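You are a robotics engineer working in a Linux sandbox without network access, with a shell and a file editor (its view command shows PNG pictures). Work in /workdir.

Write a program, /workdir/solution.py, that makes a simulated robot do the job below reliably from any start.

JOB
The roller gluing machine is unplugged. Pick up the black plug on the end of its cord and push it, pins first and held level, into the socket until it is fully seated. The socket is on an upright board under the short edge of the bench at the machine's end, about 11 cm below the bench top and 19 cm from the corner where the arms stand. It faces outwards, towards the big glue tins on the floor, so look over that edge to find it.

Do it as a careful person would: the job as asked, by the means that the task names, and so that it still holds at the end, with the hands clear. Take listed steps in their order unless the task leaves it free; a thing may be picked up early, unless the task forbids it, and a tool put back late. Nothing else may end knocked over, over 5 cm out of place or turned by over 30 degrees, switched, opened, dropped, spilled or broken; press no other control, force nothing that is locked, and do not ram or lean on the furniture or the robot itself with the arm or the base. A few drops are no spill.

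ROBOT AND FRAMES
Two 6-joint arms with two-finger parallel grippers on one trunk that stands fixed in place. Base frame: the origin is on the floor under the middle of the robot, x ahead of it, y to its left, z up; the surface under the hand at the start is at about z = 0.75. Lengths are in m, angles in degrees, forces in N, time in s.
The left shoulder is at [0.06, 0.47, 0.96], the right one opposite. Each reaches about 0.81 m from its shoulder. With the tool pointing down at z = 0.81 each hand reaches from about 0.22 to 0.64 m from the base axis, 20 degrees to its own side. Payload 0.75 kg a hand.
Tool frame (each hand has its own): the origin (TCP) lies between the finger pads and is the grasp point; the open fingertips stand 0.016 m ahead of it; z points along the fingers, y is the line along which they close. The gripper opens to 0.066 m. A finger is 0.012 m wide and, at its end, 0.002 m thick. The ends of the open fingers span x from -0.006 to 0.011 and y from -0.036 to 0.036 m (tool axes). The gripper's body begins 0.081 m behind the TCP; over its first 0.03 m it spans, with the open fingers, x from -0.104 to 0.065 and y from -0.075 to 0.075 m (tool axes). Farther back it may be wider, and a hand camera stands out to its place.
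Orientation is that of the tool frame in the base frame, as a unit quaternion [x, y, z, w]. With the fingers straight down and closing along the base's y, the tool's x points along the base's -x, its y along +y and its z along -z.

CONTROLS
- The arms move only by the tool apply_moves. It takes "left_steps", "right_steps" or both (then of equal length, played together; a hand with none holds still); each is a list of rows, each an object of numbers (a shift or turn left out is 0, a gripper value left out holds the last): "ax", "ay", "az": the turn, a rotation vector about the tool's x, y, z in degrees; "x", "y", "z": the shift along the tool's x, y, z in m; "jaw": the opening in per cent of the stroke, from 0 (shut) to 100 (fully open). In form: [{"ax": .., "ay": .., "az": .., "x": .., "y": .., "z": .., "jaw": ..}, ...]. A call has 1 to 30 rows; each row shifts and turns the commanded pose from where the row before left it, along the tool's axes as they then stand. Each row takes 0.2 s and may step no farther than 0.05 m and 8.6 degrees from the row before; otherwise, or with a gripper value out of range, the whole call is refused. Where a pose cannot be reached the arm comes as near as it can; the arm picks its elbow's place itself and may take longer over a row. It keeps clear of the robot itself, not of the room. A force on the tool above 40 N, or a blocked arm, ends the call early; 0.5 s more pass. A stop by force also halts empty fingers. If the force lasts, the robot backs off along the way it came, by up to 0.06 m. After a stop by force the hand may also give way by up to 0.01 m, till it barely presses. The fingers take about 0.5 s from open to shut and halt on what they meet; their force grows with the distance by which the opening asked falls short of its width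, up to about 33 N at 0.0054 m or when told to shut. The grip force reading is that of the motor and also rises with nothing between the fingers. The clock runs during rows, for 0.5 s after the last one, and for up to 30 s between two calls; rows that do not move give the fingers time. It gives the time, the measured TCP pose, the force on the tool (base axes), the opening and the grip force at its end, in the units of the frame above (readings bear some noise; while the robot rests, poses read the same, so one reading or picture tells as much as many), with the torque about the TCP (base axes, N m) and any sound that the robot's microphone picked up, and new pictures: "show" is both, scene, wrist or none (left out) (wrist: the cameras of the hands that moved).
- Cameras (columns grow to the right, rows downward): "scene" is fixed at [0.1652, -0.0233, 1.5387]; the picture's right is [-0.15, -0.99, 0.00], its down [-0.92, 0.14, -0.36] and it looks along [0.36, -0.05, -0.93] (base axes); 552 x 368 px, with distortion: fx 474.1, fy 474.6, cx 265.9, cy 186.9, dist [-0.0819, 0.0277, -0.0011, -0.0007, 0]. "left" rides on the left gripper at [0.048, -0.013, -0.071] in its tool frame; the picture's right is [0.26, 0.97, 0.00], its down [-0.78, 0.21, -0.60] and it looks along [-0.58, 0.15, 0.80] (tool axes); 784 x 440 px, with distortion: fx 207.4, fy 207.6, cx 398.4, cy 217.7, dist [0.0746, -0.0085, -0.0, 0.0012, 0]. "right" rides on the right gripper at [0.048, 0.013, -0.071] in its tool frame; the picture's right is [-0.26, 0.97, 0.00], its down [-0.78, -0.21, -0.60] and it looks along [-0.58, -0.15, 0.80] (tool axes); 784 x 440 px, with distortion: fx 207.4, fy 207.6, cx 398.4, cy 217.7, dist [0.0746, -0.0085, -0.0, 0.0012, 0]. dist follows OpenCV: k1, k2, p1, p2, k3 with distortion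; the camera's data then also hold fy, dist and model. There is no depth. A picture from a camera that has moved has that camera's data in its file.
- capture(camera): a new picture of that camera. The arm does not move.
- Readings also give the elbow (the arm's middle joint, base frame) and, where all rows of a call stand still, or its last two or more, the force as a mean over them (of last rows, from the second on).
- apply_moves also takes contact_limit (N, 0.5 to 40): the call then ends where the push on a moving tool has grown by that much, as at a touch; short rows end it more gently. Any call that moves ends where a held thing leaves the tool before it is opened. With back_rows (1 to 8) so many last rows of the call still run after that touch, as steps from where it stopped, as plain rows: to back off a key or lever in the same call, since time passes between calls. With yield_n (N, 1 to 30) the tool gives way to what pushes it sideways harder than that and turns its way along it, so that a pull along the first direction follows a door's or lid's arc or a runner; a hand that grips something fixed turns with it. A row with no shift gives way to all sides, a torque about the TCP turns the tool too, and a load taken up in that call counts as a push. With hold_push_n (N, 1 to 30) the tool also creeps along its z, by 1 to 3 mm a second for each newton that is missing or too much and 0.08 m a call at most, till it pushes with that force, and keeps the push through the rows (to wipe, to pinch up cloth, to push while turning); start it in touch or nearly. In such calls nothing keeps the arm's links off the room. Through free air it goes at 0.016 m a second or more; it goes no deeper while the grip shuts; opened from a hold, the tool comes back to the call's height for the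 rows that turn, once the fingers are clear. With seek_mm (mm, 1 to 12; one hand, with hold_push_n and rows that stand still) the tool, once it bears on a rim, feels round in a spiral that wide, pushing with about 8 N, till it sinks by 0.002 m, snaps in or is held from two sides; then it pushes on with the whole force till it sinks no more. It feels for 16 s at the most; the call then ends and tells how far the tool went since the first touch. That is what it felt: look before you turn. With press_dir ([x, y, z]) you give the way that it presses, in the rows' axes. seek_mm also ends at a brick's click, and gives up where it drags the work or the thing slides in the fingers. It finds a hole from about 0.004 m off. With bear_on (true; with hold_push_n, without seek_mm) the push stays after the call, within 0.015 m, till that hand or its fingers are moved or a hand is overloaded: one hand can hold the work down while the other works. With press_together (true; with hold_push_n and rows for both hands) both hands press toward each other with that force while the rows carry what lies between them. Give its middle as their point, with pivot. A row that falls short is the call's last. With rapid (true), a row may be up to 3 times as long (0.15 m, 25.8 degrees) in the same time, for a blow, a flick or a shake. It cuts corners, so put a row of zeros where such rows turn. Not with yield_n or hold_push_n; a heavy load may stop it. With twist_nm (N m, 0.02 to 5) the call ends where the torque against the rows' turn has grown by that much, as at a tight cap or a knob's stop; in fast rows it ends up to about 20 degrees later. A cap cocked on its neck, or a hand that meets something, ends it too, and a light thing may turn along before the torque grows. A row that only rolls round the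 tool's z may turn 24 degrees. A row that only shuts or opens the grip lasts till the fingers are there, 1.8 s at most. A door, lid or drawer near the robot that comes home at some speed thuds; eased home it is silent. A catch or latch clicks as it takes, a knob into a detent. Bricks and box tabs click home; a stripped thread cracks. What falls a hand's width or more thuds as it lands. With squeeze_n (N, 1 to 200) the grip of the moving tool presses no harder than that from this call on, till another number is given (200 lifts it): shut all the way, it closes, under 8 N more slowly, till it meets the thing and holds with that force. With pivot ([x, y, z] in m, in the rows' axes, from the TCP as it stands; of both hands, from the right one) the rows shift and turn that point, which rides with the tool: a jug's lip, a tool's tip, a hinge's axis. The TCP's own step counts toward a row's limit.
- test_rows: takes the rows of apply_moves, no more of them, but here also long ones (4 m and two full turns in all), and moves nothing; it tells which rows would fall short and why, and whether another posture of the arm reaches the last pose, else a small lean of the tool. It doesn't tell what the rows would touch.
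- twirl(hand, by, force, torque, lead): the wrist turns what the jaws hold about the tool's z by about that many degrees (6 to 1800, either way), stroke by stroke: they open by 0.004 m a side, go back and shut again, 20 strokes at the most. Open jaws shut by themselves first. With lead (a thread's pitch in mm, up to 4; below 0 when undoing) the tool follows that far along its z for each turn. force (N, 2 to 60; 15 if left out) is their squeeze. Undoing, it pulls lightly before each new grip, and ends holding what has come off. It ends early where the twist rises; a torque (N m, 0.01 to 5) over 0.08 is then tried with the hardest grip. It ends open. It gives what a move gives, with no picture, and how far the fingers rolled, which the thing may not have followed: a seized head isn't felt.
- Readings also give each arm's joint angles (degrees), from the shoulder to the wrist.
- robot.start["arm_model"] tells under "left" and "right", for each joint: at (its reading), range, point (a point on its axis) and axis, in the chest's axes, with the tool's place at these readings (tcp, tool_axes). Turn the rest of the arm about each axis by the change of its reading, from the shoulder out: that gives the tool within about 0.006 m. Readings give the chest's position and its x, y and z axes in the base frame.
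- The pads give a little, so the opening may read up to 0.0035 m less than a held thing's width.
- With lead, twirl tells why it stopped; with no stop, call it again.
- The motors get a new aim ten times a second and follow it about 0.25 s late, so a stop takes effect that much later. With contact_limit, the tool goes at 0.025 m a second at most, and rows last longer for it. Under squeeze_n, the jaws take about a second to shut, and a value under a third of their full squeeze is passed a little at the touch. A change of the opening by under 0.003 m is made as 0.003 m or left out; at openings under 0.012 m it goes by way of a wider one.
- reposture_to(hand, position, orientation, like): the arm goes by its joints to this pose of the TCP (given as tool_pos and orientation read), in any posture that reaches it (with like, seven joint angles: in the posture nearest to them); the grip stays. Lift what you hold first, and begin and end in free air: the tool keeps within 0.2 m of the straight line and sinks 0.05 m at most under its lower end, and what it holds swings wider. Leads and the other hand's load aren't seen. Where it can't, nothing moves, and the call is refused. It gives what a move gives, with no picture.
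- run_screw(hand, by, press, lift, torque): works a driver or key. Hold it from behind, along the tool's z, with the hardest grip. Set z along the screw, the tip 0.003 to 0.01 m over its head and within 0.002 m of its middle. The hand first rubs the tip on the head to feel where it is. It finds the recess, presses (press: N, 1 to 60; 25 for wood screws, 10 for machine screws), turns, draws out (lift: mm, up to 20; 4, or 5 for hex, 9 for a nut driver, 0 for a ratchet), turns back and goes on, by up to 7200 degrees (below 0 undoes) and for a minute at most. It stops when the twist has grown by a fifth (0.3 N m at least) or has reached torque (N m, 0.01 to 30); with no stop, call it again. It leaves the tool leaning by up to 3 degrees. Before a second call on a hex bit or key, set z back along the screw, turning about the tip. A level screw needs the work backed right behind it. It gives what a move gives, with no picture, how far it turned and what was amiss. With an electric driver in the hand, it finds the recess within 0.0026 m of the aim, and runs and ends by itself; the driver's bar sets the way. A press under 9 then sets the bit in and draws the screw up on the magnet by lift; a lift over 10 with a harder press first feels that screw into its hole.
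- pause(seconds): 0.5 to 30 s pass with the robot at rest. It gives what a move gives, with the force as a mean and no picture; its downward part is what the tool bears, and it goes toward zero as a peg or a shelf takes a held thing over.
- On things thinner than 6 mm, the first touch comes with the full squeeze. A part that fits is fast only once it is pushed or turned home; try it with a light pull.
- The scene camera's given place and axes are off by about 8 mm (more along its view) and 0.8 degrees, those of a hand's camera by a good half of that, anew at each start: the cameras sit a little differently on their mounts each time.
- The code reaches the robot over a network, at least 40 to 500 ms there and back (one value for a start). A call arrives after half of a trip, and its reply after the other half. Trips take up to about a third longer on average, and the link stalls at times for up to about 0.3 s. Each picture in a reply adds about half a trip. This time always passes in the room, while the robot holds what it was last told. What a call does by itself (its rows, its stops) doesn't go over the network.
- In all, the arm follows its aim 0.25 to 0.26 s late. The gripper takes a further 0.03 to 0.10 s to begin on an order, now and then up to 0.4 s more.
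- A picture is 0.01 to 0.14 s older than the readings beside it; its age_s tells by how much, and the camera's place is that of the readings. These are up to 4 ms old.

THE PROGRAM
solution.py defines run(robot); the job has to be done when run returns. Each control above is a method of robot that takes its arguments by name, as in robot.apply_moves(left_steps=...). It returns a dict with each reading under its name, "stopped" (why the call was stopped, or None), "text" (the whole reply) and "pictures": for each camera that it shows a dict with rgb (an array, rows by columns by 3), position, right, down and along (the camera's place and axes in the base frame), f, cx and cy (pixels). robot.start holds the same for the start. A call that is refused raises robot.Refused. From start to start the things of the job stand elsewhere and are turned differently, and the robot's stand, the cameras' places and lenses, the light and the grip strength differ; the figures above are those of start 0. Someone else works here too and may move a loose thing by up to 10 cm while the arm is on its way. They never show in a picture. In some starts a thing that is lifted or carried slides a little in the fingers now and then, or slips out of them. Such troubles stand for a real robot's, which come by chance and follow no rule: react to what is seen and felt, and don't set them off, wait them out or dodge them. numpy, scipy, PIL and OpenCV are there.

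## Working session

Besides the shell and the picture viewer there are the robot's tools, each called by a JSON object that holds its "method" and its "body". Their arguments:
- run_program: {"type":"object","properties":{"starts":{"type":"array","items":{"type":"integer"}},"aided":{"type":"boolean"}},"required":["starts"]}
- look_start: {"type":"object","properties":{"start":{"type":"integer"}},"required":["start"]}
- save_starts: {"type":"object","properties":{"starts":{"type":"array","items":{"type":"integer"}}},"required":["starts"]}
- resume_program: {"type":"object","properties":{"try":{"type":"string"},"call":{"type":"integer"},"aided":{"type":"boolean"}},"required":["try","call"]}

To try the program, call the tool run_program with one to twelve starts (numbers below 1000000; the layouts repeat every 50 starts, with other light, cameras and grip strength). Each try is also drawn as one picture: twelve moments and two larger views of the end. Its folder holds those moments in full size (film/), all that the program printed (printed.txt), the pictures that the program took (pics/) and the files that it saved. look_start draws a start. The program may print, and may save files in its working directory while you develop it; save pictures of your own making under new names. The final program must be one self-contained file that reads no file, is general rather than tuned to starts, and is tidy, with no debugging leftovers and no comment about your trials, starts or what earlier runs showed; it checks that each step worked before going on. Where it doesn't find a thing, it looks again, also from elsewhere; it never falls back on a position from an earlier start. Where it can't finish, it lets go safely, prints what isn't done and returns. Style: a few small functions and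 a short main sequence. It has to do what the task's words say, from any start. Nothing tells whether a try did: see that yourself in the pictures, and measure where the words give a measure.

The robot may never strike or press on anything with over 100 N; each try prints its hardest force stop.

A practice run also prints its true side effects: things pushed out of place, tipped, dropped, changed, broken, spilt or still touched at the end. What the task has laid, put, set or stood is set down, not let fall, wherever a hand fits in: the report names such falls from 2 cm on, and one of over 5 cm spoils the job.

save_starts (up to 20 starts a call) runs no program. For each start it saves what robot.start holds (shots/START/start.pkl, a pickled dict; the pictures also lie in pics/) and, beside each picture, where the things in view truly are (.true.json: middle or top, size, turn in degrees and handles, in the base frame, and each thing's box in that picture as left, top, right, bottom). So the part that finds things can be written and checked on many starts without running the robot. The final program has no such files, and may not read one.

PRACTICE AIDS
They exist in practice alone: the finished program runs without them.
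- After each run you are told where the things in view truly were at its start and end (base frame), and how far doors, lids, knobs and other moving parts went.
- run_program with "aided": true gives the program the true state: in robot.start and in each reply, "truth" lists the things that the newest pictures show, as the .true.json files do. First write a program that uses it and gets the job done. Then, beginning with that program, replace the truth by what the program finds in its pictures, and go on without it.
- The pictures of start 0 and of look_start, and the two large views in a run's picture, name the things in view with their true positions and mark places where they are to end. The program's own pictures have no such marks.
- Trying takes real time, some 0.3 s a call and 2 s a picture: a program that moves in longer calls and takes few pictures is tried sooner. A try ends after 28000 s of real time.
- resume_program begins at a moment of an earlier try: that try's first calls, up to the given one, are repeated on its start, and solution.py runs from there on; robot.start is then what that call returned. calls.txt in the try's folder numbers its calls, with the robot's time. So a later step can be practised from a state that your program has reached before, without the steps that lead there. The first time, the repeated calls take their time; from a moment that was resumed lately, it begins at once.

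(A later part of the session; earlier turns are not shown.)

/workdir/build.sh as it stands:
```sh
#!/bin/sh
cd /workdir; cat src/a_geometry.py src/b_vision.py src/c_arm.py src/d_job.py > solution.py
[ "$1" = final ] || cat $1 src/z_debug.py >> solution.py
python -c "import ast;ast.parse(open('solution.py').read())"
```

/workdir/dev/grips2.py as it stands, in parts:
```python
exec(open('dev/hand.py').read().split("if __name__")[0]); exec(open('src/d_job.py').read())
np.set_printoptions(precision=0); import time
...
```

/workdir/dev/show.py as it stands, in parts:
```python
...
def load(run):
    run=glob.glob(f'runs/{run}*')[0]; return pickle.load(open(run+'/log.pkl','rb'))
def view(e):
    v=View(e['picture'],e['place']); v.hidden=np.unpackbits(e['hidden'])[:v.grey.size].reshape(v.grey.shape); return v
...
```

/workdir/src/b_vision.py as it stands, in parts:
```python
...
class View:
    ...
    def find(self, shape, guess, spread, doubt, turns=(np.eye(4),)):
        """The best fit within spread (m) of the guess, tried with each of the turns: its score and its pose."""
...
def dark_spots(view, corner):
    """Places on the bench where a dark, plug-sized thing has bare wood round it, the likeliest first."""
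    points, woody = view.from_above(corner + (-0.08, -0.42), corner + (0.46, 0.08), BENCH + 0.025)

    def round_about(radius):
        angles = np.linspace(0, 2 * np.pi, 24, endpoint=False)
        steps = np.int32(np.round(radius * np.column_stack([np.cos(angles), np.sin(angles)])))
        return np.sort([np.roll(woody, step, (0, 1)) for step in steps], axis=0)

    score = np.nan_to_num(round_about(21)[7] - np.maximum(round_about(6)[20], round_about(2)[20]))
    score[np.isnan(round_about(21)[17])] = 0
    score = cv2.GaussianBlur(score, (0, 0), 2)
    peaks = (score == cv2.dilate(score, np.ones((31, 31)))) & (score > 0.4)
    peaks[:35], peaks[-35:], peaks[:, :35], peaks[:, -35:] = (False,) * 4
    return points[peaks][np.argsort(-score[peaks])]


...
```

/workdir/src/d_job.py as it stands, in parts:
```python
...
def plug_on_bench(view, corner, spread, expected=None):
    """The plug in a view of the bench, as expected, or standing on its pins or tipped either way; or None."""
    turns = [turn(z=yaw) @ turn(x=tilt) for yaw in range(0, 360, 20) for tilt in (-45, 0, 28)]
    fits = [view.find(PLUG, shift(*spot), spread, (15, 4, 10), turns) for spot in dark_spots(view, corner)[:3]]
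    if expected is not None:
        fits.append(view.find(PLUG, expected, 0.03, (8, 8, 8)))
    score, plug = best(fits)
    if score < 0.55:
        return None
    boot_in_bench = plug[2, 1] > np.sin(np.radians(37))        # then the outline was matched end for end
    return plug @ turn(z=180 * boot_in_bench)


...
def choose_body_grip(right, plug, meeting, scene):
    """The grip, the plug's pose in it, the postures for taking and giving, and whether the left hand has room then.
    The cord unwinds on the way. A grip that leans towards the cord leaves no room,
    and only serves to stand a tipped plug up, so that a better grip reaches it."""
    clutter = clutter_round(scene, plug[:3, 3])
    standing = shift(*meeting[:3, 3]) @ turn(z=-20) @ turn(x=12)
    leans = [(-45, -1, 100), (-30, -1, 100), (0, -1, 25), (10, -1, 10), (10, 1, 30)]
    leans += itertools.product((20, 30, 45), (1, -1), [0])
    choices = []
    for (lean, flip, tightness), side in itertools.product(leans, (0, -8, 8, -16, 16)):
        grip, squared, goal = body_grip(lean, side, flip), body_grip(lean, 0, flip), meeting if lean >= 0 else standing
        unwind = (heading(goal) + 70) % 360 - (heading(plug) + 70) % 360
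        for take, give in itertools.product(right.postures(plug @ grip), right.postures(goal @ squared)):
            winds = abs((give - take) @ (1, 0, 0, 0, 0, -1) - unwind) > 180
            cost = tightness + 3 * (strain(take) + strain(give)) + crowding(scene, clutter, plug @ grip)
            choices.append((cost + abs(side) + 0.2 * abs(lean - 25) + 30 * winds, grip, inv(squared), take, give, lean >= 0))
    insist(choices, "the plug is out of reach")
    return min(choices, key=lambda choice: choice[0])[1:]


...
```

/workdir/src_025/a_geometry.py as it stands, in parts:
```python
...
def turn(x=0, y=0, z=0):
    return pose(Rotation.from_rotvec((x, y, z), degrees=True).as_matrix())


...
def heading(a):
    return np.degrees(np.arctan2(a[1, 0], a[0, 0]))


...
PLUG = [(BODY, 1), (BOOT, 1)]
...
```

```bash
cd /workdir; for r in 3 53; do echo == $r; grep -v '^  c' runs/028_start$r/debug.txt | grep -v ' tips 0\| socket 0\|plug_on_bench.* plug 0\.[0-4]' | sed 's/fetch_and_start>//;s/ d \[.*s)//' | awk '/hand_over/{exit} {print}' | cut -c1-170; done; grep -B3 -A1 'left the right' runs/028_start3/debug.txt | cut -c1-260; echo == 23; grep -B6 'not lifted' runs/028_start23/debug.txt | sed 's/fetch_and_start>//' | cut -c1-300
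```

```text
== 3
c4 t8 #4 find_plug>plug_on_bench plug 0.73 at [465.9 -61.5 776. ] [-56.1 -43.8   1.6] T[443. -60. 766.] y-55.0 t45
c6 t14 #7 find_plug>plug_on_bench plug 0.56 at [447.2 -60.6 757.2] [-58.2 -47.6  -1.7] T[443. -60. 766.] y-55.0 t45
grip [ 4.4 -4.8  7. ] [-0.3  0.7 -0.7] [40.9 57.7 54.2 16.1 69.4  2.3] [  34.9   30.9  116.1  120.1   33.8 -145.9] False
c9 t20 #9 pick_up>follow plug 0.75 at [448.3 -60.2 769.7] [-54.6 -47.1  -3. ] T[443. -60. 766.] y-55.0 t45
c11 t23 #11 pick_up>follow plug 0.73 at [448.6 -59.5 770.1] [-54.2 -47.1  -2.9] T[443. -60. 766.] y-55.0 t45
TROUBLE the plug had to be stood up first
c31 t70 #16 find_plug>plug_on_bench plug 0.75 at [ 444.4 -105.1  776.8] [-58.7  -4.7   0.7] T[427. -98. 771.] y-59.0 t6
c33 t75 #18 find_plug>plug_on_bench plug 0.72 at [ 424.5 -103.1  774.9] [-55.2  -3.   -0.6] T[427. -98. 771.] y-59.0 t6
c33 t75 #19 find_plug>plug_on_bench plug 0.72 at [ 424.4 -103.2  775.1] [-55.1  -3.5  -1. ] T[427. -98. 771.] y-59.0 t6
grip [4.4 9.6 8.6] [-0.3 -0.2 -0.9] [38.6 56.7 53.7 16.  82.4  1.8] [ 41.6  37.9  78.8  10.5  59.3 111.5] True
c36 t81 #21 pick_up>follow plug 0.83 at [ 427.2 -103.5  778.9] [-55.7  -3.8  -0.8] T[427. -98. 771.] y-59.0 t6
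c38 t83 #23 pick_up>follow plug 0.79 at [ 426.8 -102.6  780. ] [-55.3  -2.6   0.1] T[427. -98. 771.] y-59.0 t6
  !! 42 pick_up>reach>lead_to>drive stopped in row 1 (right hand): the held thing left the tool; the commanded pose is now the measured one None []
TROUBLE the plug left the right hand
c55 t116 #28 find_plug>plug_on_bench plug 0.72 at [461.8 -75.8 776.5] [-63.3 -42.4  -1.7] T[438. -73. 766.] y-62.0 t45
c57 t122 #30 find_plug>plug_on_bench plug 0.64 at [443.2 -75.6 765.7] [-62.7 -46.5  -3.2] T[438. -73. 766.] y-62.0 t45
c57 t122 #31 find_plug>plug_on_bench plug 0.64 at [444.3 -74.4 763.5] [-64.7 -45.4  -4.8] T[438. -73. 766.] y-62.0 t45
grip [ 2.2 -5.1  7.3] [-0.1  0.7 -0.7] [44.  53.  60.8  5.1 65.5 13.1] [  34.9   30.9  116.1  120.1   33.8 -145.9] False
c60 t128 #33 pick_up>follow plug 0.77 at [445.4 -75.3 770.3] [-61.2 -46.   -2.9] T[438. -73. 766.] y-62.0 t45
c62 t130 #35 pick_up>follow plug 0.76 at [445.3 -74.1 770.8] [-61.4 -47.1  -3.1] T[438. -73. 766.] y-62.0 t45
TROUBLE the plug had to be stood up first
c83 t178 #40 find_plug>plug_on_bench plug 0.73 at [ 447.4 -102.   777. ] [-55.3  23.6   6.6] T[430. -95. 771.] y-57.0 t5
c85 t183 #42 find_plug>plug_on_bench plug 0.73 at [ 427.3 -100.3  774.2] [-53.8  -3.4  -0.9] T[430. -95. 771.] y-57.0 t5
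c85 t183 #43 find_plug>plug_on_bench plug 0.62 at [ 426.9 -100.4  773.9] [-56.9  20.7   4.7] T[430. -95. 771.] y-57.0 t5
grip [4.4 9.6 8.6] [-0.3 -0.2 -0.9] [38.7 58.2 50.9 15.8 83.9  0.9] [ 41.6  37.9  78.8  10.5  59.3 111.5] True
c88 t189 #45 pick_up>follow plug 0.84 at [ 430.3 -100.1  779.2] [-54.2  -3.   -0.3] T[430. -95. 771.] y-57.0 t5
c90 t192 #47 pick_up>follow plug 0.81 at [430.  -99.4 779.5] [-53.8  -2.1   0.9] T[430. -95. 771.] y-57.0 t5
== 53
c4 t8 #4 find_plug>plug_on_bench plug 0.73 at [445.7 -47.6 775.4] [-56.4 -45.5   1.6] T[443. -60. 766.] y-55.0 t45
c6 t13 #6 find_plug>plug_on_bench plug 0.68 at [450.  -60.9 767.8] [-60.3 -45.1  -5.2] T[443. -60. 766.] y-55.0 t45
c6 t13 #7 find_plug>plug_on_bench plug 0.63 at [ 593.5 -171.   802.8] [122.7  25.8  -1.8] T[443. -60. 766.] y-55.0 t45
c6 t13 #8 find_plug>plug_on_bench plug 0.71 at [449.3 -60.5 768. ] [-55.3 -45.7  -3.9] T[443. -60. 766.] y-55.0 t45
grip [ 4.4 -4.8  7. ] [-0.3  0.7 -0.7] [41.4 56.4 54.2 14.2 69.9 -1. ] [  35.1   31.1  115.9  120.2   33.7 -145.8] False
c9 t19 #10 pick_up>follow plug 0.75 at [448.9 -60.8 770.1] [-55.6 -46.6  -4. ] T[443. -60. 766.] y-55.0 t45
c11 t21 #12 pick_up>follow plug 0.73 at [448.5 -59.7 770.9] [-54.7 -46.5  -3.1] T[443. -60. 766.] y-55.0 t45
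TROUBLE the plug had to be stood up first
c34 t66 #17 find_plug>plug_on_bench plug 0.73 at [455.7 -63.2 775.5] [-59.5 -47.7   0. ] T[452. -75. 766.] y-58.0 t45
c36 t71 #19 find_plug>plug_on_bench plug 0.72 at [458.3 -76.4 768.8] [-59.7 -45.6  -3.1] T[452. -75. 766.] y-58.0 t45
c36 t71 #20 find_plug>plug_on_bench plug 0.62 at [ 595.4 -172.3  800.4] [123.3  28.5  -2.5] T[452. -75. 766.] y-58.0 t45
c36 t71 #21 find_plug>plug_on_bench plug 0.73 at [457.7 -76.5 768.5] [-58.9 -48.2  -4.1] T[452. -75. 766.] y-58.0 t45
grip [ 4.4 -4.8  7. ] [-0.3  0.7 -0.7] [39.5 56.8 53.3 14.2 72.4  1.2] [  35.1   31.1  115.9  120.2   33.7 -145.8] False
c39 t77 #23 pick_up>follow plug 0.76 at [458.8 -76.7 771. ] [-59.  -47.3  -3.5] T[452. -75. 766.] y-58.0 t45
c41 t79 #25 pick_up>follow plug 0.73 at [458.3 -75.5 770.8] [-58.8 -46.9  -3.8] T[452. -75. 766.] y-58.0 t45
TROUBLE the plug had to be stood up first
c61 t121 #30 find_plug>plug_on_bench plug 0.71 at [425.9 -90.7 776.2] [-57.9  22.3  -2.1] T[429. -98. 771.] y-58.0 t6
c63 t126 #32 find_plug>plug_on_bench plug 0.80 at [ 427.  -103.7  778.4] [-55.2  -0.8  -1.3] T[429. -98. 771.] y-58.0 t6
c63 t126 #33 find_plug>plug_on_bench plug 0.73 at [ 428.6 -102.7  775. ] [-56.3  22.6  -6.3] T[429. -98. 771.] y-58.0 t6
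grip [4.4 9.6 8.6] [-0.3 -0.2 -0.9] [38.5 54.3 57.3 15.7 78.7  0.9] [ 41.8  38.1  78.4  10.4  59.4 111.7] True
c66 t131 #35 pick_up>follow plug 0.84 at [ 429.3 -103.9  779.3] [-54.8   1.    0.3] T[429. -98. 771.] y-58.0 t6
c68 t133 #37 pick_up>follow plug 0.83 at [ 429.1 -102.5  779.4] [-54.6   2.4   1.6] T[429. -98. 771.] y-58.0 t6
  c41 fetch_and_start>pick_up>go>reach>lead_to right p[ 434.6 -102.2  816.9] q[38.  54.1 52.4 17.2 87.   2.7] lag[-0.1 -2.5  0.1 -0.2 -0.3 -0.1] w40.3 F[-2.   0.  -8.4] {'stride': 0.015}
  !! 42 fetch_and_start>pick_up>reach>lead_to>drive stopped in row 1 (right hand): the held thing left the tool; the commanded pose is now the measured one None []
  c42 fetch_and_start>pick_up>reach>lead_to right p[ 436.5 -101.   823.3] q[38.  53.3 52.5 17.1 86.8  3.5] lag[0. 0. 0. 0. 0. 0.] w0.0 F[-4.2 -3.2  1.6] {'stride': 0.02}
TROUBLE the plug left the right hand
  c43 fetch_and_start>clear_hands>go>reach>lead_to left p[450.1 214.6 746.5] q[ 9.3 56.1 96.9 83.3 72.3 64.9] lag[-0.4 -1.   0.2 -0.6 -0.5 -0.4] w66.0 F[ 11.   -2.5 -12.3] {'stride': 0.01}
== 23
c11 t22 #11 pick_up>follow plug 0.80 at [ 513.5 -134.6  780.8] [49.8 23.6 -2. ] d [-0.7  0.8 -0.8 -0.5 -0.9  0.8] (0.1s) T[ 505. -136.  769.] y46.0 t28
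  c12 pick_up>go>reach>lead_to right p[ 507.4 -128.2  794.5] q[ 44.7  51.7  61.7 -23.2  65.3  95.6] lag[ 0.2  0.3  1.  -0.3 -0.7  0.3] w66.1 F[3.  2.7 5.6] {'stride': 0.015}
  c13 pick_up>go>reach>lead_to right p[ 507.3 -127.7  794. ] q[ 44.8  51.6  61.9 -23.4  64.9  95.6] lag[ 0.1 -1.5  1.  -0.  -0.6  0.3] w66.1 F[10.3 10.  -4.3] {'stride': 0.015}
  c14 pick_up>take>grip right p[ 507.1 -127.3  793.9] q[ 44.8  51.4  62.3 -23.5  64.5  95.7] lag[ 0.1 -1.4  0.6  0.1 -0.2  0.2] w35.0 F[14.9 14.7 -1. ] {'jaw': 0, 'rest': 2}
  !! 15 pick_up>go>reach>lead_to>drive stopped in row 4 (right hand): the held thing left the tool; the commanded pose is now the measured one None []
  c15 pick_up>go>reach>lead_to right p[ 506.7 -127.5  829.9] q[ 44.9  48.4  61.  -22.9  68.8  93.6] lag[0. 0. 0. 0. 0. 0.] w0.0 F[10.  10.5  0.3] {'stride': 0.015}
TROUBLE the plug was not lifted
```

```bash
cd /workdir && for f in runs/02[5-8]_*/debug.txt; do awk -v f=${f:5:12} '/^grip/{g=$0; sub(/^grip \[[^]]*\] /,"",g); sub(/\].*/,"]",g); n=0; o=""} /pick_up>take>grip/{n=1} n>0&&n<=4&&/^  c.*pick_up/{match($0,/ w[0-9.]+/); o=o substr($0,RSTART,RLENGTH); n++} n>0&&(/TROUBLE|hand_over/){print f,g,o; n=0}' $f; done | paste - - ; grep -A9 'c38 t83 #23' runs/028_start3/debug.txt | cut -c1-190 | sed 's/fetch_and_start>//' | head -5
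```

```text
025_start10/ [ 0.  -0.3 -0.9]  w35.2 w35.2 w35.0	025_start13/ [ 0.  -0.3 -0.9]  w35.0 w35.0 w35.0
025_start2/d [ 0.1 -0.3 -0.9]  w36.5 w36.5 w36.6	025_start3/d [-0.3  0.7 -0.7]  w36.5 w36.5 w36.3
025_start3/d [-0.3  0.5 -0.8]  w37.3 w37.3 w37.3	025_start3/d [-0.1  0.5 -0.9]  w37.1 w37.0 w37.0
025_start3/d [-0.3  0.5 -0.8]  w37.0 w37.0 w36.6	025_start3/d [-0.1  0.7 -0.7]  w36.9 w36.9 w36.9
025_start3/d [ 0.   0.7 -0.7]  w35.0 w35.0 w35.1	025_start7/d [ 0.  -0.3 -0.9]  w35.2 w35.2 w35.2
025_start8/d [-0.1  0.7 -0.7]  w36.3 w36.3 w36.3	025_start8/d [-0.1  0.7 -0.7]  w37.0 w37.0 w37.0
025_start8/d [ 0.   0.7 -0.7]  w35.0 w35.0 w35.0	025_start8/d [-0.3  0.7 -0.7]  w36.6 w36.6 w35.6
025_start8/d [-0.1  0.5 -0.9]  w37.0 w37.0 w37.0	025_start8/d [ 0.   0.7 -0.7]  w35.0 w35.0 w35.0
026_start11/ [ 0.  -0.5 -0.9]  w35.0 w35.0 w35.0	026_start14/ [ 0.  -0.3 -0.9]  w35.1 w35.1 w35.1
026_start15/ [ 0.  -0.3 -0.9]  w34.9 w34.9 w35.3	026_start2/d [ 0.1 -0.3 -0.9]  w36.2 w36.2 w36.2
026_start7/d [ 0.  -0.3 -0.9]  w35.2 w35.2 w35.2	027_start23/ [ 0.  -0.7 -0.7]  w35.0 w35.0 w35.0
027_start3/d [-0.3  0.7 -0.7]  w36.5 w36.5 w37.4	027_start3/d [-0.1  0.  -1. ]  w35.5 w35.5 w35.1
027_start6/d [ 0.  -0.3 -0.9]  w35.1 w35.1 w35.1	027_start8/d [-0.1  0.7 -0.7]  w36.6 w36.6 w36.6
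027_start8/d [ 0.1 -0.7 -0.7]  w36.3 w36.3 w35.6	027_start8/d [ 0.1 -0.2 -1. ]  w38.0 w37.6 w37.0
028_start23/ [ 0.  -0.7 -0.7]  w35.0 w0.0	028_start23/ [ 0.  -0.7 -0.7]  w35.0 w35.0 w35.0 w35.0
028_start3/d [-0.3  0.7 -0.7]  w36.3 w36.3 w36.3 w36.3	028_start3/d [-0.3 -0.2 -0.9]  w39.2 w40.3 w0.0
028_start3/d [-0.1  0.7 -0.7]  w36.5 w36.5 w36.2 w36.2	028_start3/d [-0.3 -0.2 -0.9]  w37.6 w37.5 w36.6 w36.6
028_start53/ [-0.3  0.7 -0.7]  w37.0 w37.0 w37.0 w37.0	028_start53/ [-0.3  0.7 -0.7]  w36.3 w36.3 w36.3 w36.3
028_start53/ [-0.3 -0.2 -0.9]  w39.6 w39.6 w39.6 w39.6	028_start58/ [-0.1  0.7 -0.7]  w36.8 w35.5 w35.5 w35.2
028_start58/ [ 0.  -0.3 -0.9]  w35.2 w35.2 w35.2 w35.2	028_start8/d [-0.3  0.7 -0.7]  w37.0 w36.6 w35.3 w35.3
028_start8/d [ 0.3 -0.3 -0.9]  w38.3 w37.6 w37.0 w37.0	
c38 t83 #23 pick_up>follow plug 0.79 at [ 426.8 -102.6  780. ] [-55.3  -2.6   0.1] d [-1.   0.   1.1  1.2  0.9  0.4] (0.1s) T[427. -98. 771.] y-59.0 t6
  c39 pick_up>go>reach>lead_to right p[437.6 -99.7 787.9] q[38.2 56.4 53.4 17.  82.5  1.6] lag[-0.3  0.1  1.3 -0.  -0.9 -0.7] w66.0 F[3.9 4.2 4.9] {'stride': 0.015}
  c40 pick_up>take>grip right p[ 436.9 -100.4  786.4] q[38.1 56.4 53.8 17.1 82.3  1.3] lag[-0.2  0.1  0.9 -0.2 -0.6 -0.3] w39.2 F[-0.2 -0.1  4.5] {'jaw': 0, 'rest': 2}
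  c41 pick_up>go>reach>lead_to right p[ 434.6 -102.2  816.9] q[38.  54.1 52.4 17.2 87.   2.7] lag[-0.1 -2.5  0.1 -0.2 -0.3 -0.1] w40.3 F[-2.   0.  -8.4] {'stride': 0.015}
  !! 42 pick_up>reach>lead_to>drive stopped in row 1 (right hand): the held thing left the tool; the commanded pose is now the measured one None []
```

```bash
cd /workdir && python - <<'EOF'
p='src/d_job.py'; s=open(p).read()
def sub(a,b):
    global s
    assert s.count(a)==1,a
    s=s.replace(a,b)
sub('''        fits.append(view.find(PLUG, expected, 0.03, (8, 8, 8)))
''','''        score, plug = view.find(PLUG, expected, 0.03, (8, 8, 8))
        fits.append((score + 0.05, plug))
''')
sub("turn(z=-20) @ turn(x=12)","turn(z=-35) @ turn(x=12)")
sub("unwind = (heading(goal) + 70) % 360 - (heading(plug) + 70) % 360","unwind = (heading(goal) + 30) % 360 - (heading(plug) + 30) % 360")
sub("(0, -8, 8, -16, 16)","(0, -6, 6, -12, 12)")
sub("cost + abs(side) +","cost + 3 * abs(side) +")
open(p,'w').write(s)
p='src/b_vision.py'; s=open(p).read()
sub("    score[np.isnan(round_about(21)[17])] = 0\n","    score[np.isnan(round_about(21)[17] + round_about(12)[23])] = 0\n")
open(p,'w').write(s)
EOF
./build.sh; python dev/grips2.py > /tmp/g.txt; grep -v path /tmp/g.txt | sed 's/survey \[[^]]*\]//;s/raised.*//' | paste - <(grep path /tmp/g.txt | sed 's/path://;s/max y.*//') | tr -s ' ' | tr -d '.'
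cat > dev/spots.py <<'EOF'
exec(open('dev/show.py').read().split("if __name__")[0])
import os
out=[]
for run in sorted(sum([glob.glob(f'runs/{a}_*') for a in sys.argv[1:]],[])):
    L=pickle.load(open(run+'/log.pkl','rb')); calls={}
    for i,e in enumerate(L):
        if 'plug_on_bench' in e['who']: calls.setdefault(e['call'],[]).append((i,e))
    k=[e for e in L if e['name']=='socket'][0]['at'][:2,3]-(0.19,0)
    o=run[5:]
    for c,es in list(calls.items())[:4]:
        v=view(es[0][1]); t=es[0][1]['truth'].get('roller gluing machine plug')
        o+=(' s:' if v.size[0]<600 else ' h:')+''.join('*' if np.linalg.norm(p[:2]-t['centre'][:2])<0.04 else 'x' for p in dark_spots(v,k))
    out.append(o)
print(' | '.join(out))
EOF
python dev/spots.py 025 026 027 028
```

```text
0 -4 21 [ 0 -5 -9] [ 46 61 41 -6 85 140] [ 31 42 75 34 58 -92] True mallet 166 170 141 81 	 plug z 776 hand z 854 
1 -123 4 [ 0 -3 -9] [ 36 68 29 15 89 -112] [ 38 35 85 23 54 -80] True mallet 98 104 54 54 	 plug z 780 hand z 867 
2 89 0 [ 0 -5 -9] [ 55 50 69 -33 49 76] [ 43 34 92 38 46 -87] True mallet 61 85 93 73 	 plug z 760 hand z 845 
3 -55 -45 [ 0 7 -7] [47 57 51 0 72 12] [ 41 28 122 155 29 -166] False mallet 127 156 124 124 	 plug z 775 hand z 808 
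3 -55 -45 [ 0 -3 -9] [46 52 59 -1 76 -8] [37 35 86 23 53 99] True mallet 152 147 114 60 	 plug z 774 hand z 882 
4 -125 1 [-2 -3 -9] [ 35 64 38 23 74 -114] [ 42 41 74 21 57 -73] True mallet 77 78 17 17 	 plug z 778 hand z 856 
5 168 0 [ 0 -3 -9] [ 32 42 82 21 44 -59] [ 38 35 85 23 54 -80] True mallet 96 73 21 21 	 plug z 780 hand z 861 
6 101 0 [ 0 -3 -9] [ 46 44 78 -17 43 46] [ 38 35 85 23 54 -80] True mallet 106 115 102 86 	 plug z 775 hand z 861 
7 151 5 [-1 -3 -9] [ 38 31 101 1 32 -23] [ 42 29 96 24 48 -79] True mallet 87 46 25 25 	 plug z 778 hand z 866 
8 -54 -45 [ 0 7 -7] [52 53 59 0 68 16] [ 41 28 122 155 29 -166] False mallet 153 202 168 125 	 plug z 775 hand z 808 
8 -54 -45 [ 0 0 -10] [ 45 39 87 3 43 -12] [ 45 40 74 0 66 120] True mallet 152 142 114 87 	 plug z 775 hand z 868 
9 -85 6 [ 0 -2 -10] [35 63 37 2 83 29] [ 33 39 77 11 61 103] True mallet 127 118 82 55 	 plug z 780 hand z 892 
10 14 27 [ 0 -3 -9] [ 44 24 113 10 39 113] [ 37 25 105 26 46 -86] True mallet 179 147 134 83 	 plug z 780 hand z 870 
11 68 25 [ 0 -7 -7] [ 43 35 95 -26 44 83] [ 26 28 111 63 51 -125] True mallet 76 68 55 45 	 plug z 755 hand z 826 
12 116 14 [ 0 -7 -7] [ 41 29 112 -40 12 53] [ 32 31 105 63 49 -119] True mallet 81 38 43 44 	 plug z 746 hand z 823 
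13 -163 1 [ 2 -3 -9] [ 40 47 73 24 67 -80] [ 42 41 74 21 57 -73] True mallet 173 132 83 83 	 plug z 778 hand z 856 
14 91 0 [ 1 -5 -9] [ 52 46 77 -32 37 72] [ 34 35 89 37 52 -93] True mallet 107 138 141 81 	 plug z 761 hand z 843 
15 8 27 [ 0 -3 -9] [ 52 46 72 6 57 131] [ 38 35 85 23 54 -80] True mallet 168 191 168 99 	 plug z 780 hand z 870 
16 170 3 [-2 -3 -9] [ 31 38 89 8 33 -54] [ 35 43 71 22 61 -80] True mallet 115 69 52 52 	 plug z 778 hand z 859 
17 -167 5 [-2 -3 -9] [ 47 34 97 11 31 117] [ 41 29 97 25 47 100] True mallet 120 119 91 84 	 plug z 778 hand z 875 
18 49 1 [ 2 -2 -10] [ 55 60 44 -11 65 99] [ 46 44 67 10 64 -63] True mallet 118 178 133 110 	 plug z 778 hand z 870 
19 -99 4 [ 0 -3 -9] [ 40 51 62 12 78 -135] [ 38 35 85 23 54 -80] True mallet 155 127 91 91 	 plug z 780 hand z 867 
20 -84 30 [ 0 -7 -7] [52 43 78 12 70 41] [ 31 32 106 64 49 59] True mallet 167 178 142 46 	 plug z 776 hand z 817 
21 87 4 [ 0 -3 -9] [ 43 38 87 -16 44 57] [ 33 31 94 24 52 -87] True mallet 121 119 99 88 	 plug z 775 hand z 867 
22 57 27 [ 0 -3 -9] [41 44 75 8 63 70] [ 38 35 85 23 54 -80] True mallet 148 123 54 52 	 plug z 780 hand z 870 
23 46 28 [ 0 -7 -7] [ 43 52 61 -18 67 94] [ 29 37 94 58 54 -114] True mallet 78 74 54 35 	 plug z 760 hand z 826 
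24 95 2 [ 0 -3 -9] [ 54 35 95 -21 40 64] [ 38 35 85 23 54 -80] True mallet 174 188 158 102 	 plug z 774 hand z 864 
25 102 0 [ 0 -3 -9] [ 53 38 88 -21 40 56] [ 42 29 96 24 48 -79] True mallet 106 137 123 92 	 plug z 774 hand z 861 
26 -157 7 [ 0 0 -10] [ 40 52 59 -7 71 109] [ 49 47 60 0 73 124] True mallet 93 61 29 29 	 plug z 780 hand z 880 
27 64 27 [ 0 -3 -9] [41 34 95 8 54 62] [ 33 31 93 24 52 -87] True mallet 190 140 100 94 	 plug z 781 hand z 870 
28 26 29 [ 0 -7 -7] [ 63 47 71 -13 72 132] [ 38 35 98 63 47 -112] True mallet 160 197 157 60 	 plug z 764 hand z 827 
29 115 9 [ 0 -5 -9] [24 38 90 0 31 -1] [ 26 38 84 35 58 -98] True mallet 80 33 24 33 	 plug z 773 hand z 854 
025_start10 s:* h:* | 025_start13 s:* h:* | 025_start2 s:* h:* s:* h: | 025_start3 s:* h:* h:* s:* | 025_start7 s:* h:* s:* h:* | 025_start8 s:* h:* h:*x h:x | 026_start11 s:* h:* | 026_start14 s:* h:* | 026_start15 s:* h:* | 026_start2 s:* h:* | 026_start6 s:* h:* s:* h:* | 026_start7 s:* h:* | 027_start23 s:* h:* s:* h: | 027_start3 s:* h:* s:* h:* | 027_start6 s:* h:* | 027_start8 s:* h:* s:* h:*x | 028_start23 s:* h:* s:* h:*x | 028_start3 s:* h:* s:* h:* | 028_start53 s:* h:*x s:* h:*x | 028_start58 s:* h:* s:* h:*x | 028_start8 s:* h:* s:* h:*x
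```

```bash
cd /workdir && sed -i 's/turn(z=-35) @ turn(x=12)/turn(z=-20) @ turn(x=12)/' src/d_job.py && ./build.sh && grep -n 'standing = ' solution.py
```

```text
552:    standing = shift(*meeting[:3, 3]) @ turn(z=-20) @ turn(x=12)
```

{"method": "run_program", "body": {"starts": [12,16,17,18,19,20,21,22], "aided": true}}

```text
start 12: the program ran to its end; ended at 105 s after 75 calls; force stops 0; side effects: none; picture: runs/029_start12/film.png
truly, at the start (base frame, m): roller gluing machine plug middle [0.452, -0.167, 0.771], turned 116.0 degrees; socket middle [0.43, -0.002, 0.64], turned -180.0 degrees; wooden mallet middle [0.694, -0.316, 0.804], turned 151.0 degrees; white work tray middle [0.565, -0.385, 0.765], turned 90.0 degrees; glue pot lid middle [0.72, -0.409, 0.834], turned 90.0 degrees; tangle of rubber bands middle [0.659, -0.285, 0.769], turned 105.0 degrees; tangle of rubber bands middle [0.637, -0.204, 0.769], turned 105.0 degrees; batch card middle [0.552, -0.57, 0.759], turned 99.0 degrees; glued block of batch cards middle [0.548, -0.575, 0.755], turned 92.0 degrees; yellow glue pot middle [0.72, -0.409, 0.793], turned 90.0 degrees; yellow pull ring middle [0.671, -0.459, 0.752], turned 98.0 degrees; rubber band tin middle [0.666, -0.195, 0.769], turned 105.0 degrees; tangle of rubber bands middle [0.717, -0.269, 0.769], turned 105.0 degrees; tangle of rubber bands middle [0.615, -0.12, 0.769], turned 105.0 degrees; tangle of rubber bands middle [0.695, -0.187, 0.769], turned 105.0 degrees; tally sheet middle [0.687, -0.557, 0.764], its own corners [[0.772, -0.627, 0.763], [0.781, -0.5, 0.764], [0.602, -0.487, 0.764], [0.593, -0.615, 0.763]], 100% lying open
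truly, at the end (base frame, m): roller gluing machine plug middle [0.43, 0.012, 0.64], turned 0.0 degrees; socket middle [0.43, -0.002, 0.64], turned -180.0 degrees; tangle of rubber bands middle [0.615, -0.12, 0.769], turned 105.0 degrees; roller gluing machine cord middle [0.656, 0.01, 0.581]; white work tray middle [0.565, -0.385, 0.765], turned 90.0 degrees; batch card middle [0.552, -0.57, 0.759], turned 99.0 degrees; glued block of batch cards middle [0.548, -0.575, 0.755], turned 92.0 degrees; tangle of rubber bands middle [0.673, -0.105, 0.769], turned 105.0 degrees; wooden mallet middle [0.694, -0.316, 0.804], turned 151.0 degrees; rubber stamp middle [0.545, -0.7, 0.79], turned 90.0 degrees; tangle of rubber bands middle [0.637, -0.204, 0.769], turned 105.0 degrees; rubber band tin middle [0.666, -0.195, 0.769], turned 105.0 degrees; yellow pull ring middle [0.671, -0.459, 0.752], turned 98.0 degrees; glue pot lid middle [0.72, -0.409, 0.834], turned 90.0 degrees; tangle of rubber bands middle [0.695, -0.187, 0.769], turned 105.0 degrees; tangle of rubber bands middle [0.659, -0.285, 0.769], turned 105.0 degrees
The plug is seated in the socket.

start 16: the program ran to its end; ended at 121 s after 80 calls; force stops 0; side effects: none; picture: runs/029_start16/film.png
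truly, at the start (base frame, m): roller gluing machine plug middle [0.519, -0.174, 0.771], turned 170.0 degrees; socket middle [0.53, -0.002, 0.64], turned -180.0 degrees; wooden mallet middle [0.794, -0.316, 0.804], turned 151.0 degrees; white work tray middle [0.665, -0.385, 0.765], turned 90.0 degrees; tangle of rubber bands middle [0.737, -0.204, 0.769], turned 105.0 degrees; tangle of rubber bands middle [0.715, -0.12, 0.769], turned 105.0 degrees; tangle of rubber bands middle [0.759, -0.285, 0.769], turned 105.0 degrees
truly, at the end (base frame, m): roller gluing machine plug middle [0.53, 0.012, 0.64], turned 1.0 degrees; socket middle [0.53, -0.002, 0.64], turned -180.0 degrees; roller gluing machine cord middle [0.749, -0.001, 0.577]; tangle of rubber bands middle [0.715, -0.12, 0.769], turned 105.0 degrees; tangle of rubber bands middle [0.773, -0.105, 0.769], turned 105.0 degrees; tangle of rubber bands middle [0.737, -0.204, 0.769], turned 105.0 degrees; white work tray middle [0.665, -0.385, 0.765], turned 90.0 degrees; batch card middle [0.652, -0.57, 0.759], turned 99.0 degrees; glued block of batch cards middle [0.648, -0.575, 0.755], turned 92.0 degrees; rubber band tin middle [0.766, -0.195, 0.769], turned 105.0 degrees; tangle of rubber bands middle [0.795, -0.187, 0.769], turned 105.0 degrees; wooden mallet middle [0.794, -0.316, 0.804], turned 151.0 degrees
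The plug is seated in the socket.

start 17: the program ran to its end; ended at 129 s after 73 calls; force stops 0; side effects: none; picture: runs/029_start17/film.png
truly, at the start (base frame, m): roller gluing machine plug middle [0.393, -0.076, 0.771], turned -167.0 degrees; socket middle [0.43, -0.002, 0.64], turned -180.0 degrees; wooden mallet middle [0.694, -0.316, 0.804], turned 151.0 degrees; tangle of rubber bands middle [0.615, -0.12, 0.769], turned 105.0 degrees; tangle of rubber bands middle [0.637, -0.204, 0.769], turned 105.0 degrees; tangle of rubber bands middle [0.673, -0.105, 0.769], turned 105.0 degrees; rubber band tin middle [0.666, -0.195, 0.769], turned 105.0 degrees; white work tray middle [0.565, -0.385, 0.765], turned 90.0 degrees; tangle of rubber bands middle [0.659, -0.285, 0.769], turned 105.0 degrees; tangle of rubber bands middle [0.695, -0.187, 0.769], turned 105.0 degrees
truly, at the end (base frame, m): roller gluing machine plug middle [0.43, 0.012, 0.64], turned 0.0 degrees; socket middle [0.43, -0.002, 0.64], turned -180.0 degrees; roller gluing machine cord middle [0.635, -0.004, 0.574]; tangle of rubber bands middle [0.615, -0.12, 0.769], turned 105.0 degrees; white work tray middle [0.565, -0.385, 0.765], turned 90.0 degrees; batch card middle [0.552, -0.57, 0.759], turned 99.0 degrees; glued block of batch cards middle [0.548, -0.575, 0.755], turned 92.0 degrees; tangle of rubber bands middle [0.673, -0.105, 0.769], turned 105.0 degrees; wooden mallet middle [0.694, -0.316, 0.804], turned 151.0 degrees; rubber stamp middle [0.545, -0.7, 0.79], turned 90.0 degrees; tangle of rubber bands middle [0.637, -0.204, 0.769], turned 105.0 degrees; rubber band tin middle [0.666, -0.195, 0.769], turned 105.0 degrees; yellow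 pull ring middle [0.671, -0.459, 0.752], turned 98.0 degrees; glue pot lid middle [0.72, -0.409, 0.834], turned 90.0 degrees; tangle of rubber bands middle [0.695, -0.187, 0.769], turned 105.0 degrees; tangle of rubber bands middle [0.659, -0.285, 0.769], turned 105.0 degrees
The plug is seated in the socket.

start 18: the program ran to its end; ended at 121 s after 88 calls; force stops 3, the hardest at 40 N; side effects: none; picture: runs/029_start18/film.png
truly, at the start (base frame, m): roller gluing machine plug middle [0.445, 0.02, 0.771], turned 49.0 degrees; socket middle [0.48, 0.048, 0.64], turned -180.0 degrees; tangle of rubber bands middle [0.665, -0.07, 0.769], turned 105.0 degrees
truly, at the end (base frame, m): roller gluing machine plug middle [0.48, 0.062, 0.64], turned -1.0 degrees; socket middle [0.48, 0.048, 0.64], turned -180.0 degrees; roller gluing machine cord middle [0.706, 0.031, 0.573]; batch card middle [0.602, -0.52, 0.759], turned 99.0 degrees; glued block of batch cards middle [0.598, -0.525, 0.755], turned 92.0 degrees; white work tray middle [0.615, -0.335, 0.765], turned 90.0 degrees; rubber stamp middle [0.595, -0.65, 0.79], turned 90.0 degrees; tangle of rubber bands middle [0.687, -0.154, 0.769], turned 105.0 degrees; rubber band tin middle [0.716, -0.145, 0.769], turned 105.0 degrees; wooden mallet middle [0.744, -0.266, 0.804], turned 151.0 degrees
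The plug is seated in the socket.

start 19: the program ran to its end; ended at 157 s after 102 calls; force stops 0; side effects: none; picture: runs/029_start19/film.png
truly, at the start (base frame, m): roller gluing machine plug middle [0.42, -0.109, 0.771], turned -99.0 degrees; socket middle [0.48, -0.002, 0.64], turned -180.0 degrees; wooden mallet middle [0.744, -0.316, 0.804], turned 151.0 degrees; tangle of rubber bands middle [0.665, -0.12, 0.769], turned 105.0 degrees; tangle of rubber bands middle [0.687, -0.204, 0.769], turned 105.0 degrees; white work tray middle [0.615, -0.385, 0.765], turned 90.0 degrees; tangle of rubber bands middle [0.709, -0.285, 0.769], turned 105.0 degrees; rubber band tin middle [0.716, -0.195, 0.769], turned 105.0 degrees; roller gluing machine cord middle [0.569, -0.004, 0.665]; tangle of rubber bands middle [0.723, -0.105, 0.769], turned 105.0 degrees; tangle of rubber bands middle [0.745, -0.187, 0.769], turned 105.0 degrees
truly, at the end (base frame, m): roller gluing machine plug middle [0.48, 0.012, 0.64], turned -1.0 degrees; socket middle [0.48, -0.002, 0.64], turned -180.0 degrees; roller gluing machine cord middle [0.602, 0.016, 0.703]; tangle of rubber bands middle [0.665, -0.12, 0.769], turned 105.0 degrees; tangle of rubber bands middle [0.723, -0.105, 0.769], turned 105.0 degrees; white work tray middle [0.615, -0.385, 0.765], turned 90.0 degrees; batch card middle [0.602, -0.57, 0.759], turned 99.0 degrees; glued block of batch cards middle [0.598, -0.575, 0.755], turned 92.0 degrees; tangle of rubber bands middle [0.687, -0.204, 0.769], turned 105.0 degrees; wooden mallet middle [0.744, -0.316, 0.804], turned 151.0 degrees; rubber band tin middle [0.716, -0.195, 0.769], turned 105.0 degrees; rubber stamp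 middle [0.595, -0.7, 0.79], turned 90.0 degrees; tangle of rubber bands middle [0.745, -0.187, 0.769], turned 105.0 degrees
Once more: the plug was not lifted.
The plug is seated in the socket.

start 20: the program ran to its end; ended at 117 s after 77 calls; force stops 0; side effects: none; picture: runs/029_start20/film.png
truly, at the start (base frame, m): roller gluing machine plug middle [0.31, -0.077, 0.769], turned -84.0 degrees; socket middle [0.43, -0.002, 0.64], turned -180.0 degrees; wooden mallet middle [0.694, -0.316, 0.804], turned 151.0 degrees; white work tray middle [0.565, -0.385, 0.765], turned 90.0 degrees; tangle of rubber bands middle [0.637, -0.204, 0.769], turned 105.0 degrees; tangle of rubber bands middle [0.659, -0.285, 0.769], turned 105.0 degrees; tangle of rubber bands middle [0.615, -0.12, 0.769], turned 105.0 degrees; rubber band tin middle [0.666, -0.195, 0.769], turned 105.0 degrees; glue pot lid middle [0.72, -0.409, 0.834], turned 90.0 degrees; tangle of rubber bands middle [0.695, -0.187, 0.769], turned 105.0 degrees; tangle of rubber bands middle [0.717, -0.269, 0.769], turned 105.0 degrees; roller gluing machine cord middle [0.501, -0.002, 0.67]; tangle of rubber bands middle [0.673, -0.105, 0.769], turned 105.0 degrees; yellow glue pot middle [0.72, -0.409, 0.793], turned 90.0 degrees; yellow pull ring middle [0.671, -0.459, 0.752], turned 98.0 degrees; batch card middle [0.552, -0.57, 0.759], turned 99.0 degrees
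truly, at the end (base frame, m): roller gluing machine plug middle [0.43, 0.012, 0.64], turned 0.0 degrees; socket middle [0.43, -0.002, 0.64], turned -180.0 degrees; roller gluing machine cord middle [0.553, 0.022, 0.683]; tangle of rubber bands middle [0.615, -0.12, 0.769], turned 105.0 degrees; white work tray middle [0.565, -0.385, 0.765], turned 90.0 degrees; batch card middle [0.552, -0.57, 0.759], turned 99.0 degrees; glued block of batch cards middle [0.548, -0.575, 0.755], turned 92.0 degrees; tangle of rubber bands middle [0.673, -0.105, 0.769], turned 105.0 degrees; wooden mallet middle [0.694, -0.316, 0.804], turned 151.0 degrees; rubber stamp middle [0.545, -0.7, 0.79], turned 90.0 degrees; tangle of rubber bands middle [0.637, -0.204, 0.769], turned 105.0 degrees; rubber band tin middle [0.666, -0.195, 0.769], turned 105.0 degrees; yellow pull ring middle [0.671, -0.459, 0.752], turned 98.0 degrees; glue pot lid middle [0.72, -0.409, 0.834], turned 90.0 degrees; tangle of rubber bands middle [0.659, -0.285, 0.769], turned 105.0 degrees; tangle of rubber bands middle [0.695, -0.187, 0.769], turned 105.0 degrees
The plug is seated in the socket.

start 21: the program ran to its end; ended at 114 s after 74 calls; force stops 0; side effects: none; picture: runs/029_start21/film.png
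truly, at the start (base frame, m): roller gluing machine plug middle [0.469, -0.149, 0.771], turned 87.0 degrees; socket middle [0.48, -0.052, 0.64], turned -180.0 degrees; wooden mallet middle [0.744, -0.366, 0.804], turned 151.0 degrees; white work tray middle [0.615, -0.435, 0.765], turned 90.0 degrees; tangle of rubber bands middle [0.687, -0.254, 0.769], turned 105.0 degrees; tangle of rubber bands middle [0.665, -0.17, 0.769], turned 105.0 degrees; tangle of rubber bands middle [0.709, -0.335, 0.769], turned 105.0 degrees
truly, at the end (base frame, m): roller gluing machine plug middle [0.48, -0.038, 0.64], turned 0.0 degrees; socket middle [0.48, -0.052, 0.64], turned -180.0 degrees; tangle of rubber bands middle [0.665, -0.17, 0.769], turned 105.0 degrees; roller gluing machine cord middle [0.706, -0.062, 0.577]; tangle of rubber bands middle [0.723, -0.155, 0.769], turned 105.0 degrees; white work tray middle [0.615, -0.435, 0.765], turned 90.0 degrees; wooden mallet middle [0.744, -0.366, 0.804], turned 151.0 degrees; batch card middle [0.602, -0.62, 0.759], turned 99.0 degrees; glued block of batch cards middle [0.598, -0.625, 0.755], turned 92.0 degrees; tangle of rubber bands middle [0.687, -0.254, 0.769], turned 105.0 degrees; rubber band tin middle [0.716, -0.245, 0.769], turned 105.0 degrees; tangle of rubber bands middle [0.745, -0.237, 0.769], turned 105.0 degrees
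The plug is seated in the socket.

start 22: the program ran to its end; ended at 115 s after 74 calls; force stops 0; side effects: none; picture: runs/029_start22/film.png
truly, at the start (base frame, m): roller gluing machine plug middle [0.427, -0.121, 0.769], turned 57.0 degrees; socket middle [0.48, -0.002, 0.64], turned -180.0 degrees; wooden mallet middle [0.744, -0.316, 0.804], turned 151.0 degrees; white work tray middle [0.615, -0.385, 0.765], turned 90.0 degrees; tangle of rubber bands middle [0.687, -0.204, 0.769], turned 105.0 degrees; tangle of rubber bands middle [0.665, -0.12, 0.769], turned 105.0 degrees; tangle of rubber bands middle [0.709, -0.285, 0.769], turned 105.0 degrees; roller gluing machine cord middle [0.646, -0.003, 0.664]; rubber band tin middle [0.716, -0.195, 0.769], turned 105.0 degrees
truly, at the end (base frame, m): roller gluing machine plug middle [0.48, 0.012, 0.64], turned 0.0 degrees; socket middle [0.48, -0.002, 0.64], turned -180.0 degrees; tangle of rubber bands middle [0.665, -0.12, 0.769], turned 105.0 degrees; roller gluing machine cord middle [0.702, -0.004, 0.572]; tangle of rubber bands middle [0.723, -0.105, 0.769], turned 105.0 degrees; white work tray middle [0.615, -0.385, 0.765], turned 90.0 degrees; batch card middle [0.602, -0.57, 0.759], turned 99.0 degrees; glued block of batch cards middle [0.598, -0.575, 0.755], turned 92.0 degrees; tangle of rubber bands middle [0.687, -0.204, 0.769], turned 105.0 degrees; wooden mallet middle [0.744, -0.316, 0.804], turned 151.0 degrees; rubber band tin middle [0.716, -0.195, 0.769], turned 105.0 degrees; rubber stamp middle [0.595, -0.7, 0.79], turned 90.0 degrees; tangle of rubber bands middle [0.745, -0.187, 0.769], turned 105.0 degrees
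The plug is seated in the socket.
```

```bash
cd /workdir && grep -B7 -A1 'not lifted' runs/029_start19/debug.txt | sed 's/fetch_and_start>//' | cut -c1-220; grep 'plug_on_bench' runs/029_start19/debug.txt | cut -c1-200 | tail -3; echo; grep -B2 -A1 '!!' runs/029_start18/debug.txt | sed 's/fetch_and_start>//' | cut -c1-240 | head -40; for f in runs/029_*/debug.txt; do echo ${f:5:11} $(grep '^grip' $f | sed 's/grip \[[^]]*\]//;s/\].*/]/') $(grep 'pick_up>take' $f | grep -o ' w[0-9.]*') steps $(grep -c 'start_pins>go' $f) pushes $(grep -c 'finger \[' $f) $(grep 'finger [0-9]' $f | tail -1); done
```

```text
c11 t22 #11 pick_up>look tips 0.86 at [ 425.3 -109.8  812.9] [172.6  -0.6 162.7] d [-1.6  2.7 -5.   0.2 -0.1 -0.1] (0.3s) 
c11 t22 #12 pick_up>follow plug 0.84 at [ 419.  -106.7  779.7] [-97.5   3.8   1.2] d [ 0.8 -0.1  0.7  1.   0.2  0.1] (0.1s) T[ 420. -109.  771.] y-99.0 t4
  c12 pick_up>go>reach>lead_to right p[ 425.  -105.6  790.1] q[  40.1   51.8   61.2   13.    77.7 -136.5] lag[ 0.1  0.3  1.4 -0.1 -1.  -0.3] w66.0 F[3.7 3.  6. ] {'stride': 0.015}
  c13 pick_up>go>reach>lead_to right p[ 425.1 -106.8  788.8] q[  40.1   51.5   61.8   12.6   77.  -136.6] lag[-0.3 -2.2  0.7  0.2 -0.5 -0.2] w66.0 F[18.4 16.5 -6.5] {'stride': 0.015}
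  c14 pick_up>take>grip right p[ 425.8 -107.3  788.6] q[  40.    51.6   61.8   12.6   77.  -136.5] lag[-0.2 -2.2  0.8  0.2 -0.5 -0.4] w35.0 F[11.2  9.9 -2.9] {'jaw': 0, 'rest': 2}
  !! 15 pick_up>go>reach>lead_to>drive stopped in row 3 (right hand): the held thing left the tool; the commanded pose is now the measured one None []
  c15 pick_up>go>reach>lead_to right p[ 427.  -107.5  828.3] q[  39.9   48.    60.6   12.4   81.3 -135.6] lag[0. 0. 0. 0. 0. 0.] w0.0 F[12.3  9.3  1.2] {'stride': 0.015}
TROUBLE the plug was not lifted
  c16 clear_hands>go>reach>lead_to left p[459.2 213.8 758. ] q[ 9.2 55.  95.8 83.  72.6 64.3] lag[-0.8 -1.1  1.2 -0.5 -0.6 -0. ] w66.0 F[ 13.4  -4.  -14.6] {'stride': 0.01}
c30 t60 #19 fetch_and_start>find_plug>plug_on_bench plug 0.69 at [ 417.4 -109.5  782.1] [-108.7    7.2   -4.5] d [   3.4    2.1    7.1    0.6   -9.9 -108.7] (0.8s) T[ 417. -114.  771.] y-106.0 t5
c30 t60 #20 fetch_and_start>find_plug>plug_on_bench plug 0.50 at [ 609.5 -107.2  788.4] [-1.3 -5.9  2.7] d [-4.4 -1.5 13.4 -5.9  2.8 -1.4] (0.3s) T[ 417. -114.  771.] y-106.0 t5
c30 t60 #21 fetch_and_start>find_plug>plug_on_bench plug 0.65 at [ 417.8 -109.1  781.5] [-110.2   10.7   -2.7] d [-23.3   1.1   1.3 -20.5  -8.1  -4.6] (0.1s) T[ 417. -114.  771.] y-106.0 t5

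  c16 pick_up>take>grip right p[439.2  31.4 801.9] q[ 59.1  69.5  24.5 -20.2  79.5  99.1] lag[ 0.1 -1.6  2.5 -0.3 -1.6  0.7] w36.7 F[-4.6 -8.1  0.8] {'jaw': 0, 'rest': 2}
  c17 pick_up>go>reach>lead_to right p[440.6  33.5 855.3] q[ 59.1  68.5  16.5 -20.   86.8  96.4] lag[ 0.1 -2.7  4.4  0.  -2.4  0.8] w36.7 F[ -6.3 -11.7  -0.2] {'stride': 0.015}
  !! 18 pick_up>reach>lead_to>drive stopped in row 9 (right hand): the force on the tool passed its limit at 40 N (the readings are from after the stop); the commanded pose is now the measured one None []
  c18 pick_up>reach>lead_to right p[451.3  16.3 846.3] q[53.3 61.1 30.9 -6.7 78.7 40.7] lag[0. 0. 0. 0. 0. 0.] w36.9 F[2.3 1.2 1. ] {'stride': 0.02}
  !! 19 pick_up>reach>lead_to>drive stopped in row 5 (right hand): the force on the tool passed its limit at 40 N (the readings are from after the stop); the commanded pose is now the measured one None []
  c19 pick_up>reach>lead_to right p[452.6   8.3 838.7] q[51.2 59.4 35.5 -1.8 76.2 19.2] lag[0. 0. 0. 0. 0. 0.] w36.9 F[-22.3 -27.9  -2.3] {'stride': 0.02}
  !! 20 pick_up>reach>lead_to>drive stopped in row 4 (right hand): the force on the tool passed its limit at 40 N (the readings are from after the stop); the commanded pose is now the measured one None []
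  c20 pick_up>reach>lead_to right p[454.6   1.1 832.6] q[49.3 58.1 39.2  2.3 74.   0.3] lag[0. 0. 0. 0. 0. 0.] w36.9 F[-22.3 -25.8  -2.5] {'stride': 0.02}
--
  c82 press_home>push>press left p[489.3 109.6 658.5] q[  35.1   58.    92.   122.8   16.6 -175.7] lag[ 2.6  0.7 -1.6 -0.4  1.   1.1] w0.0 F[-10.2  27.7  11.3] {'rest': 2}
   finger 17 [ 2.4 -2.2 28.2  0.   0.4 -0.6]
  !! 83 press_home>push>press>drive None snap []
  c83 press_home>push>press left p[491.2 105.8 661.5] q[  35.3   57.9   91.6  123.5   16.7 -176.2] lag[ 3.2  0.5 -1.6 -1.   1.3  1.6] w0.0 F[-5.8 27.1  9.7] {'rest': 2}
029_start12 [ 0. -0.7 -0.7] w35.1 steps 8 pushes 1 finger 22 [ 6.4 -6.8 23.1 0.8 0.6 2.6]
029_start16 [ 0. -0.3 -0.9] w35.2 steps 6 pushes 1 finger 22 [ 1.1 -3.1 21.7 0.5 0.4 0.8]
029_start17 [ 0. -0.3 -0.9] w34.9 steps 7 pushes 1 finger 22 [ 4.3 -6.8 23.7 0.4 1.5 2.6]
029_start18 [ 0.1 -0.3 -0.9] w36.7 steps 6 pushes 2 finger 22 [ 4. -5.3 24. -0.5 0.4 -1. ]
029_start19 [ 0. -0.3 -0.9] [ 0. -0.3 -0.9] w35.0 w35.0 steps 7 pushes 1 finger 22 [ 5.9 -8.9 23.5 -0.2 0.7 -1.3]
029_start20 [-0.1 -0.5 -0.9] w36.2 steps 6 pushes 1 finger 22 [ 1. -4.1 23.8 0.5 2. 2.7]
029_start21 [ 0. -0.3 -0.9] w35.1 steps 6 pushes 1 finger 22 [ 5.2 -8.6 24.5 -1.2 -0.1 -1.2]
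029_start22 [ 0. -0.5 -0.9] w35.2 steps 6 pushes 1 finger 22 [-1.2 -3.4 23.3 0.3 1. 0.5]
```

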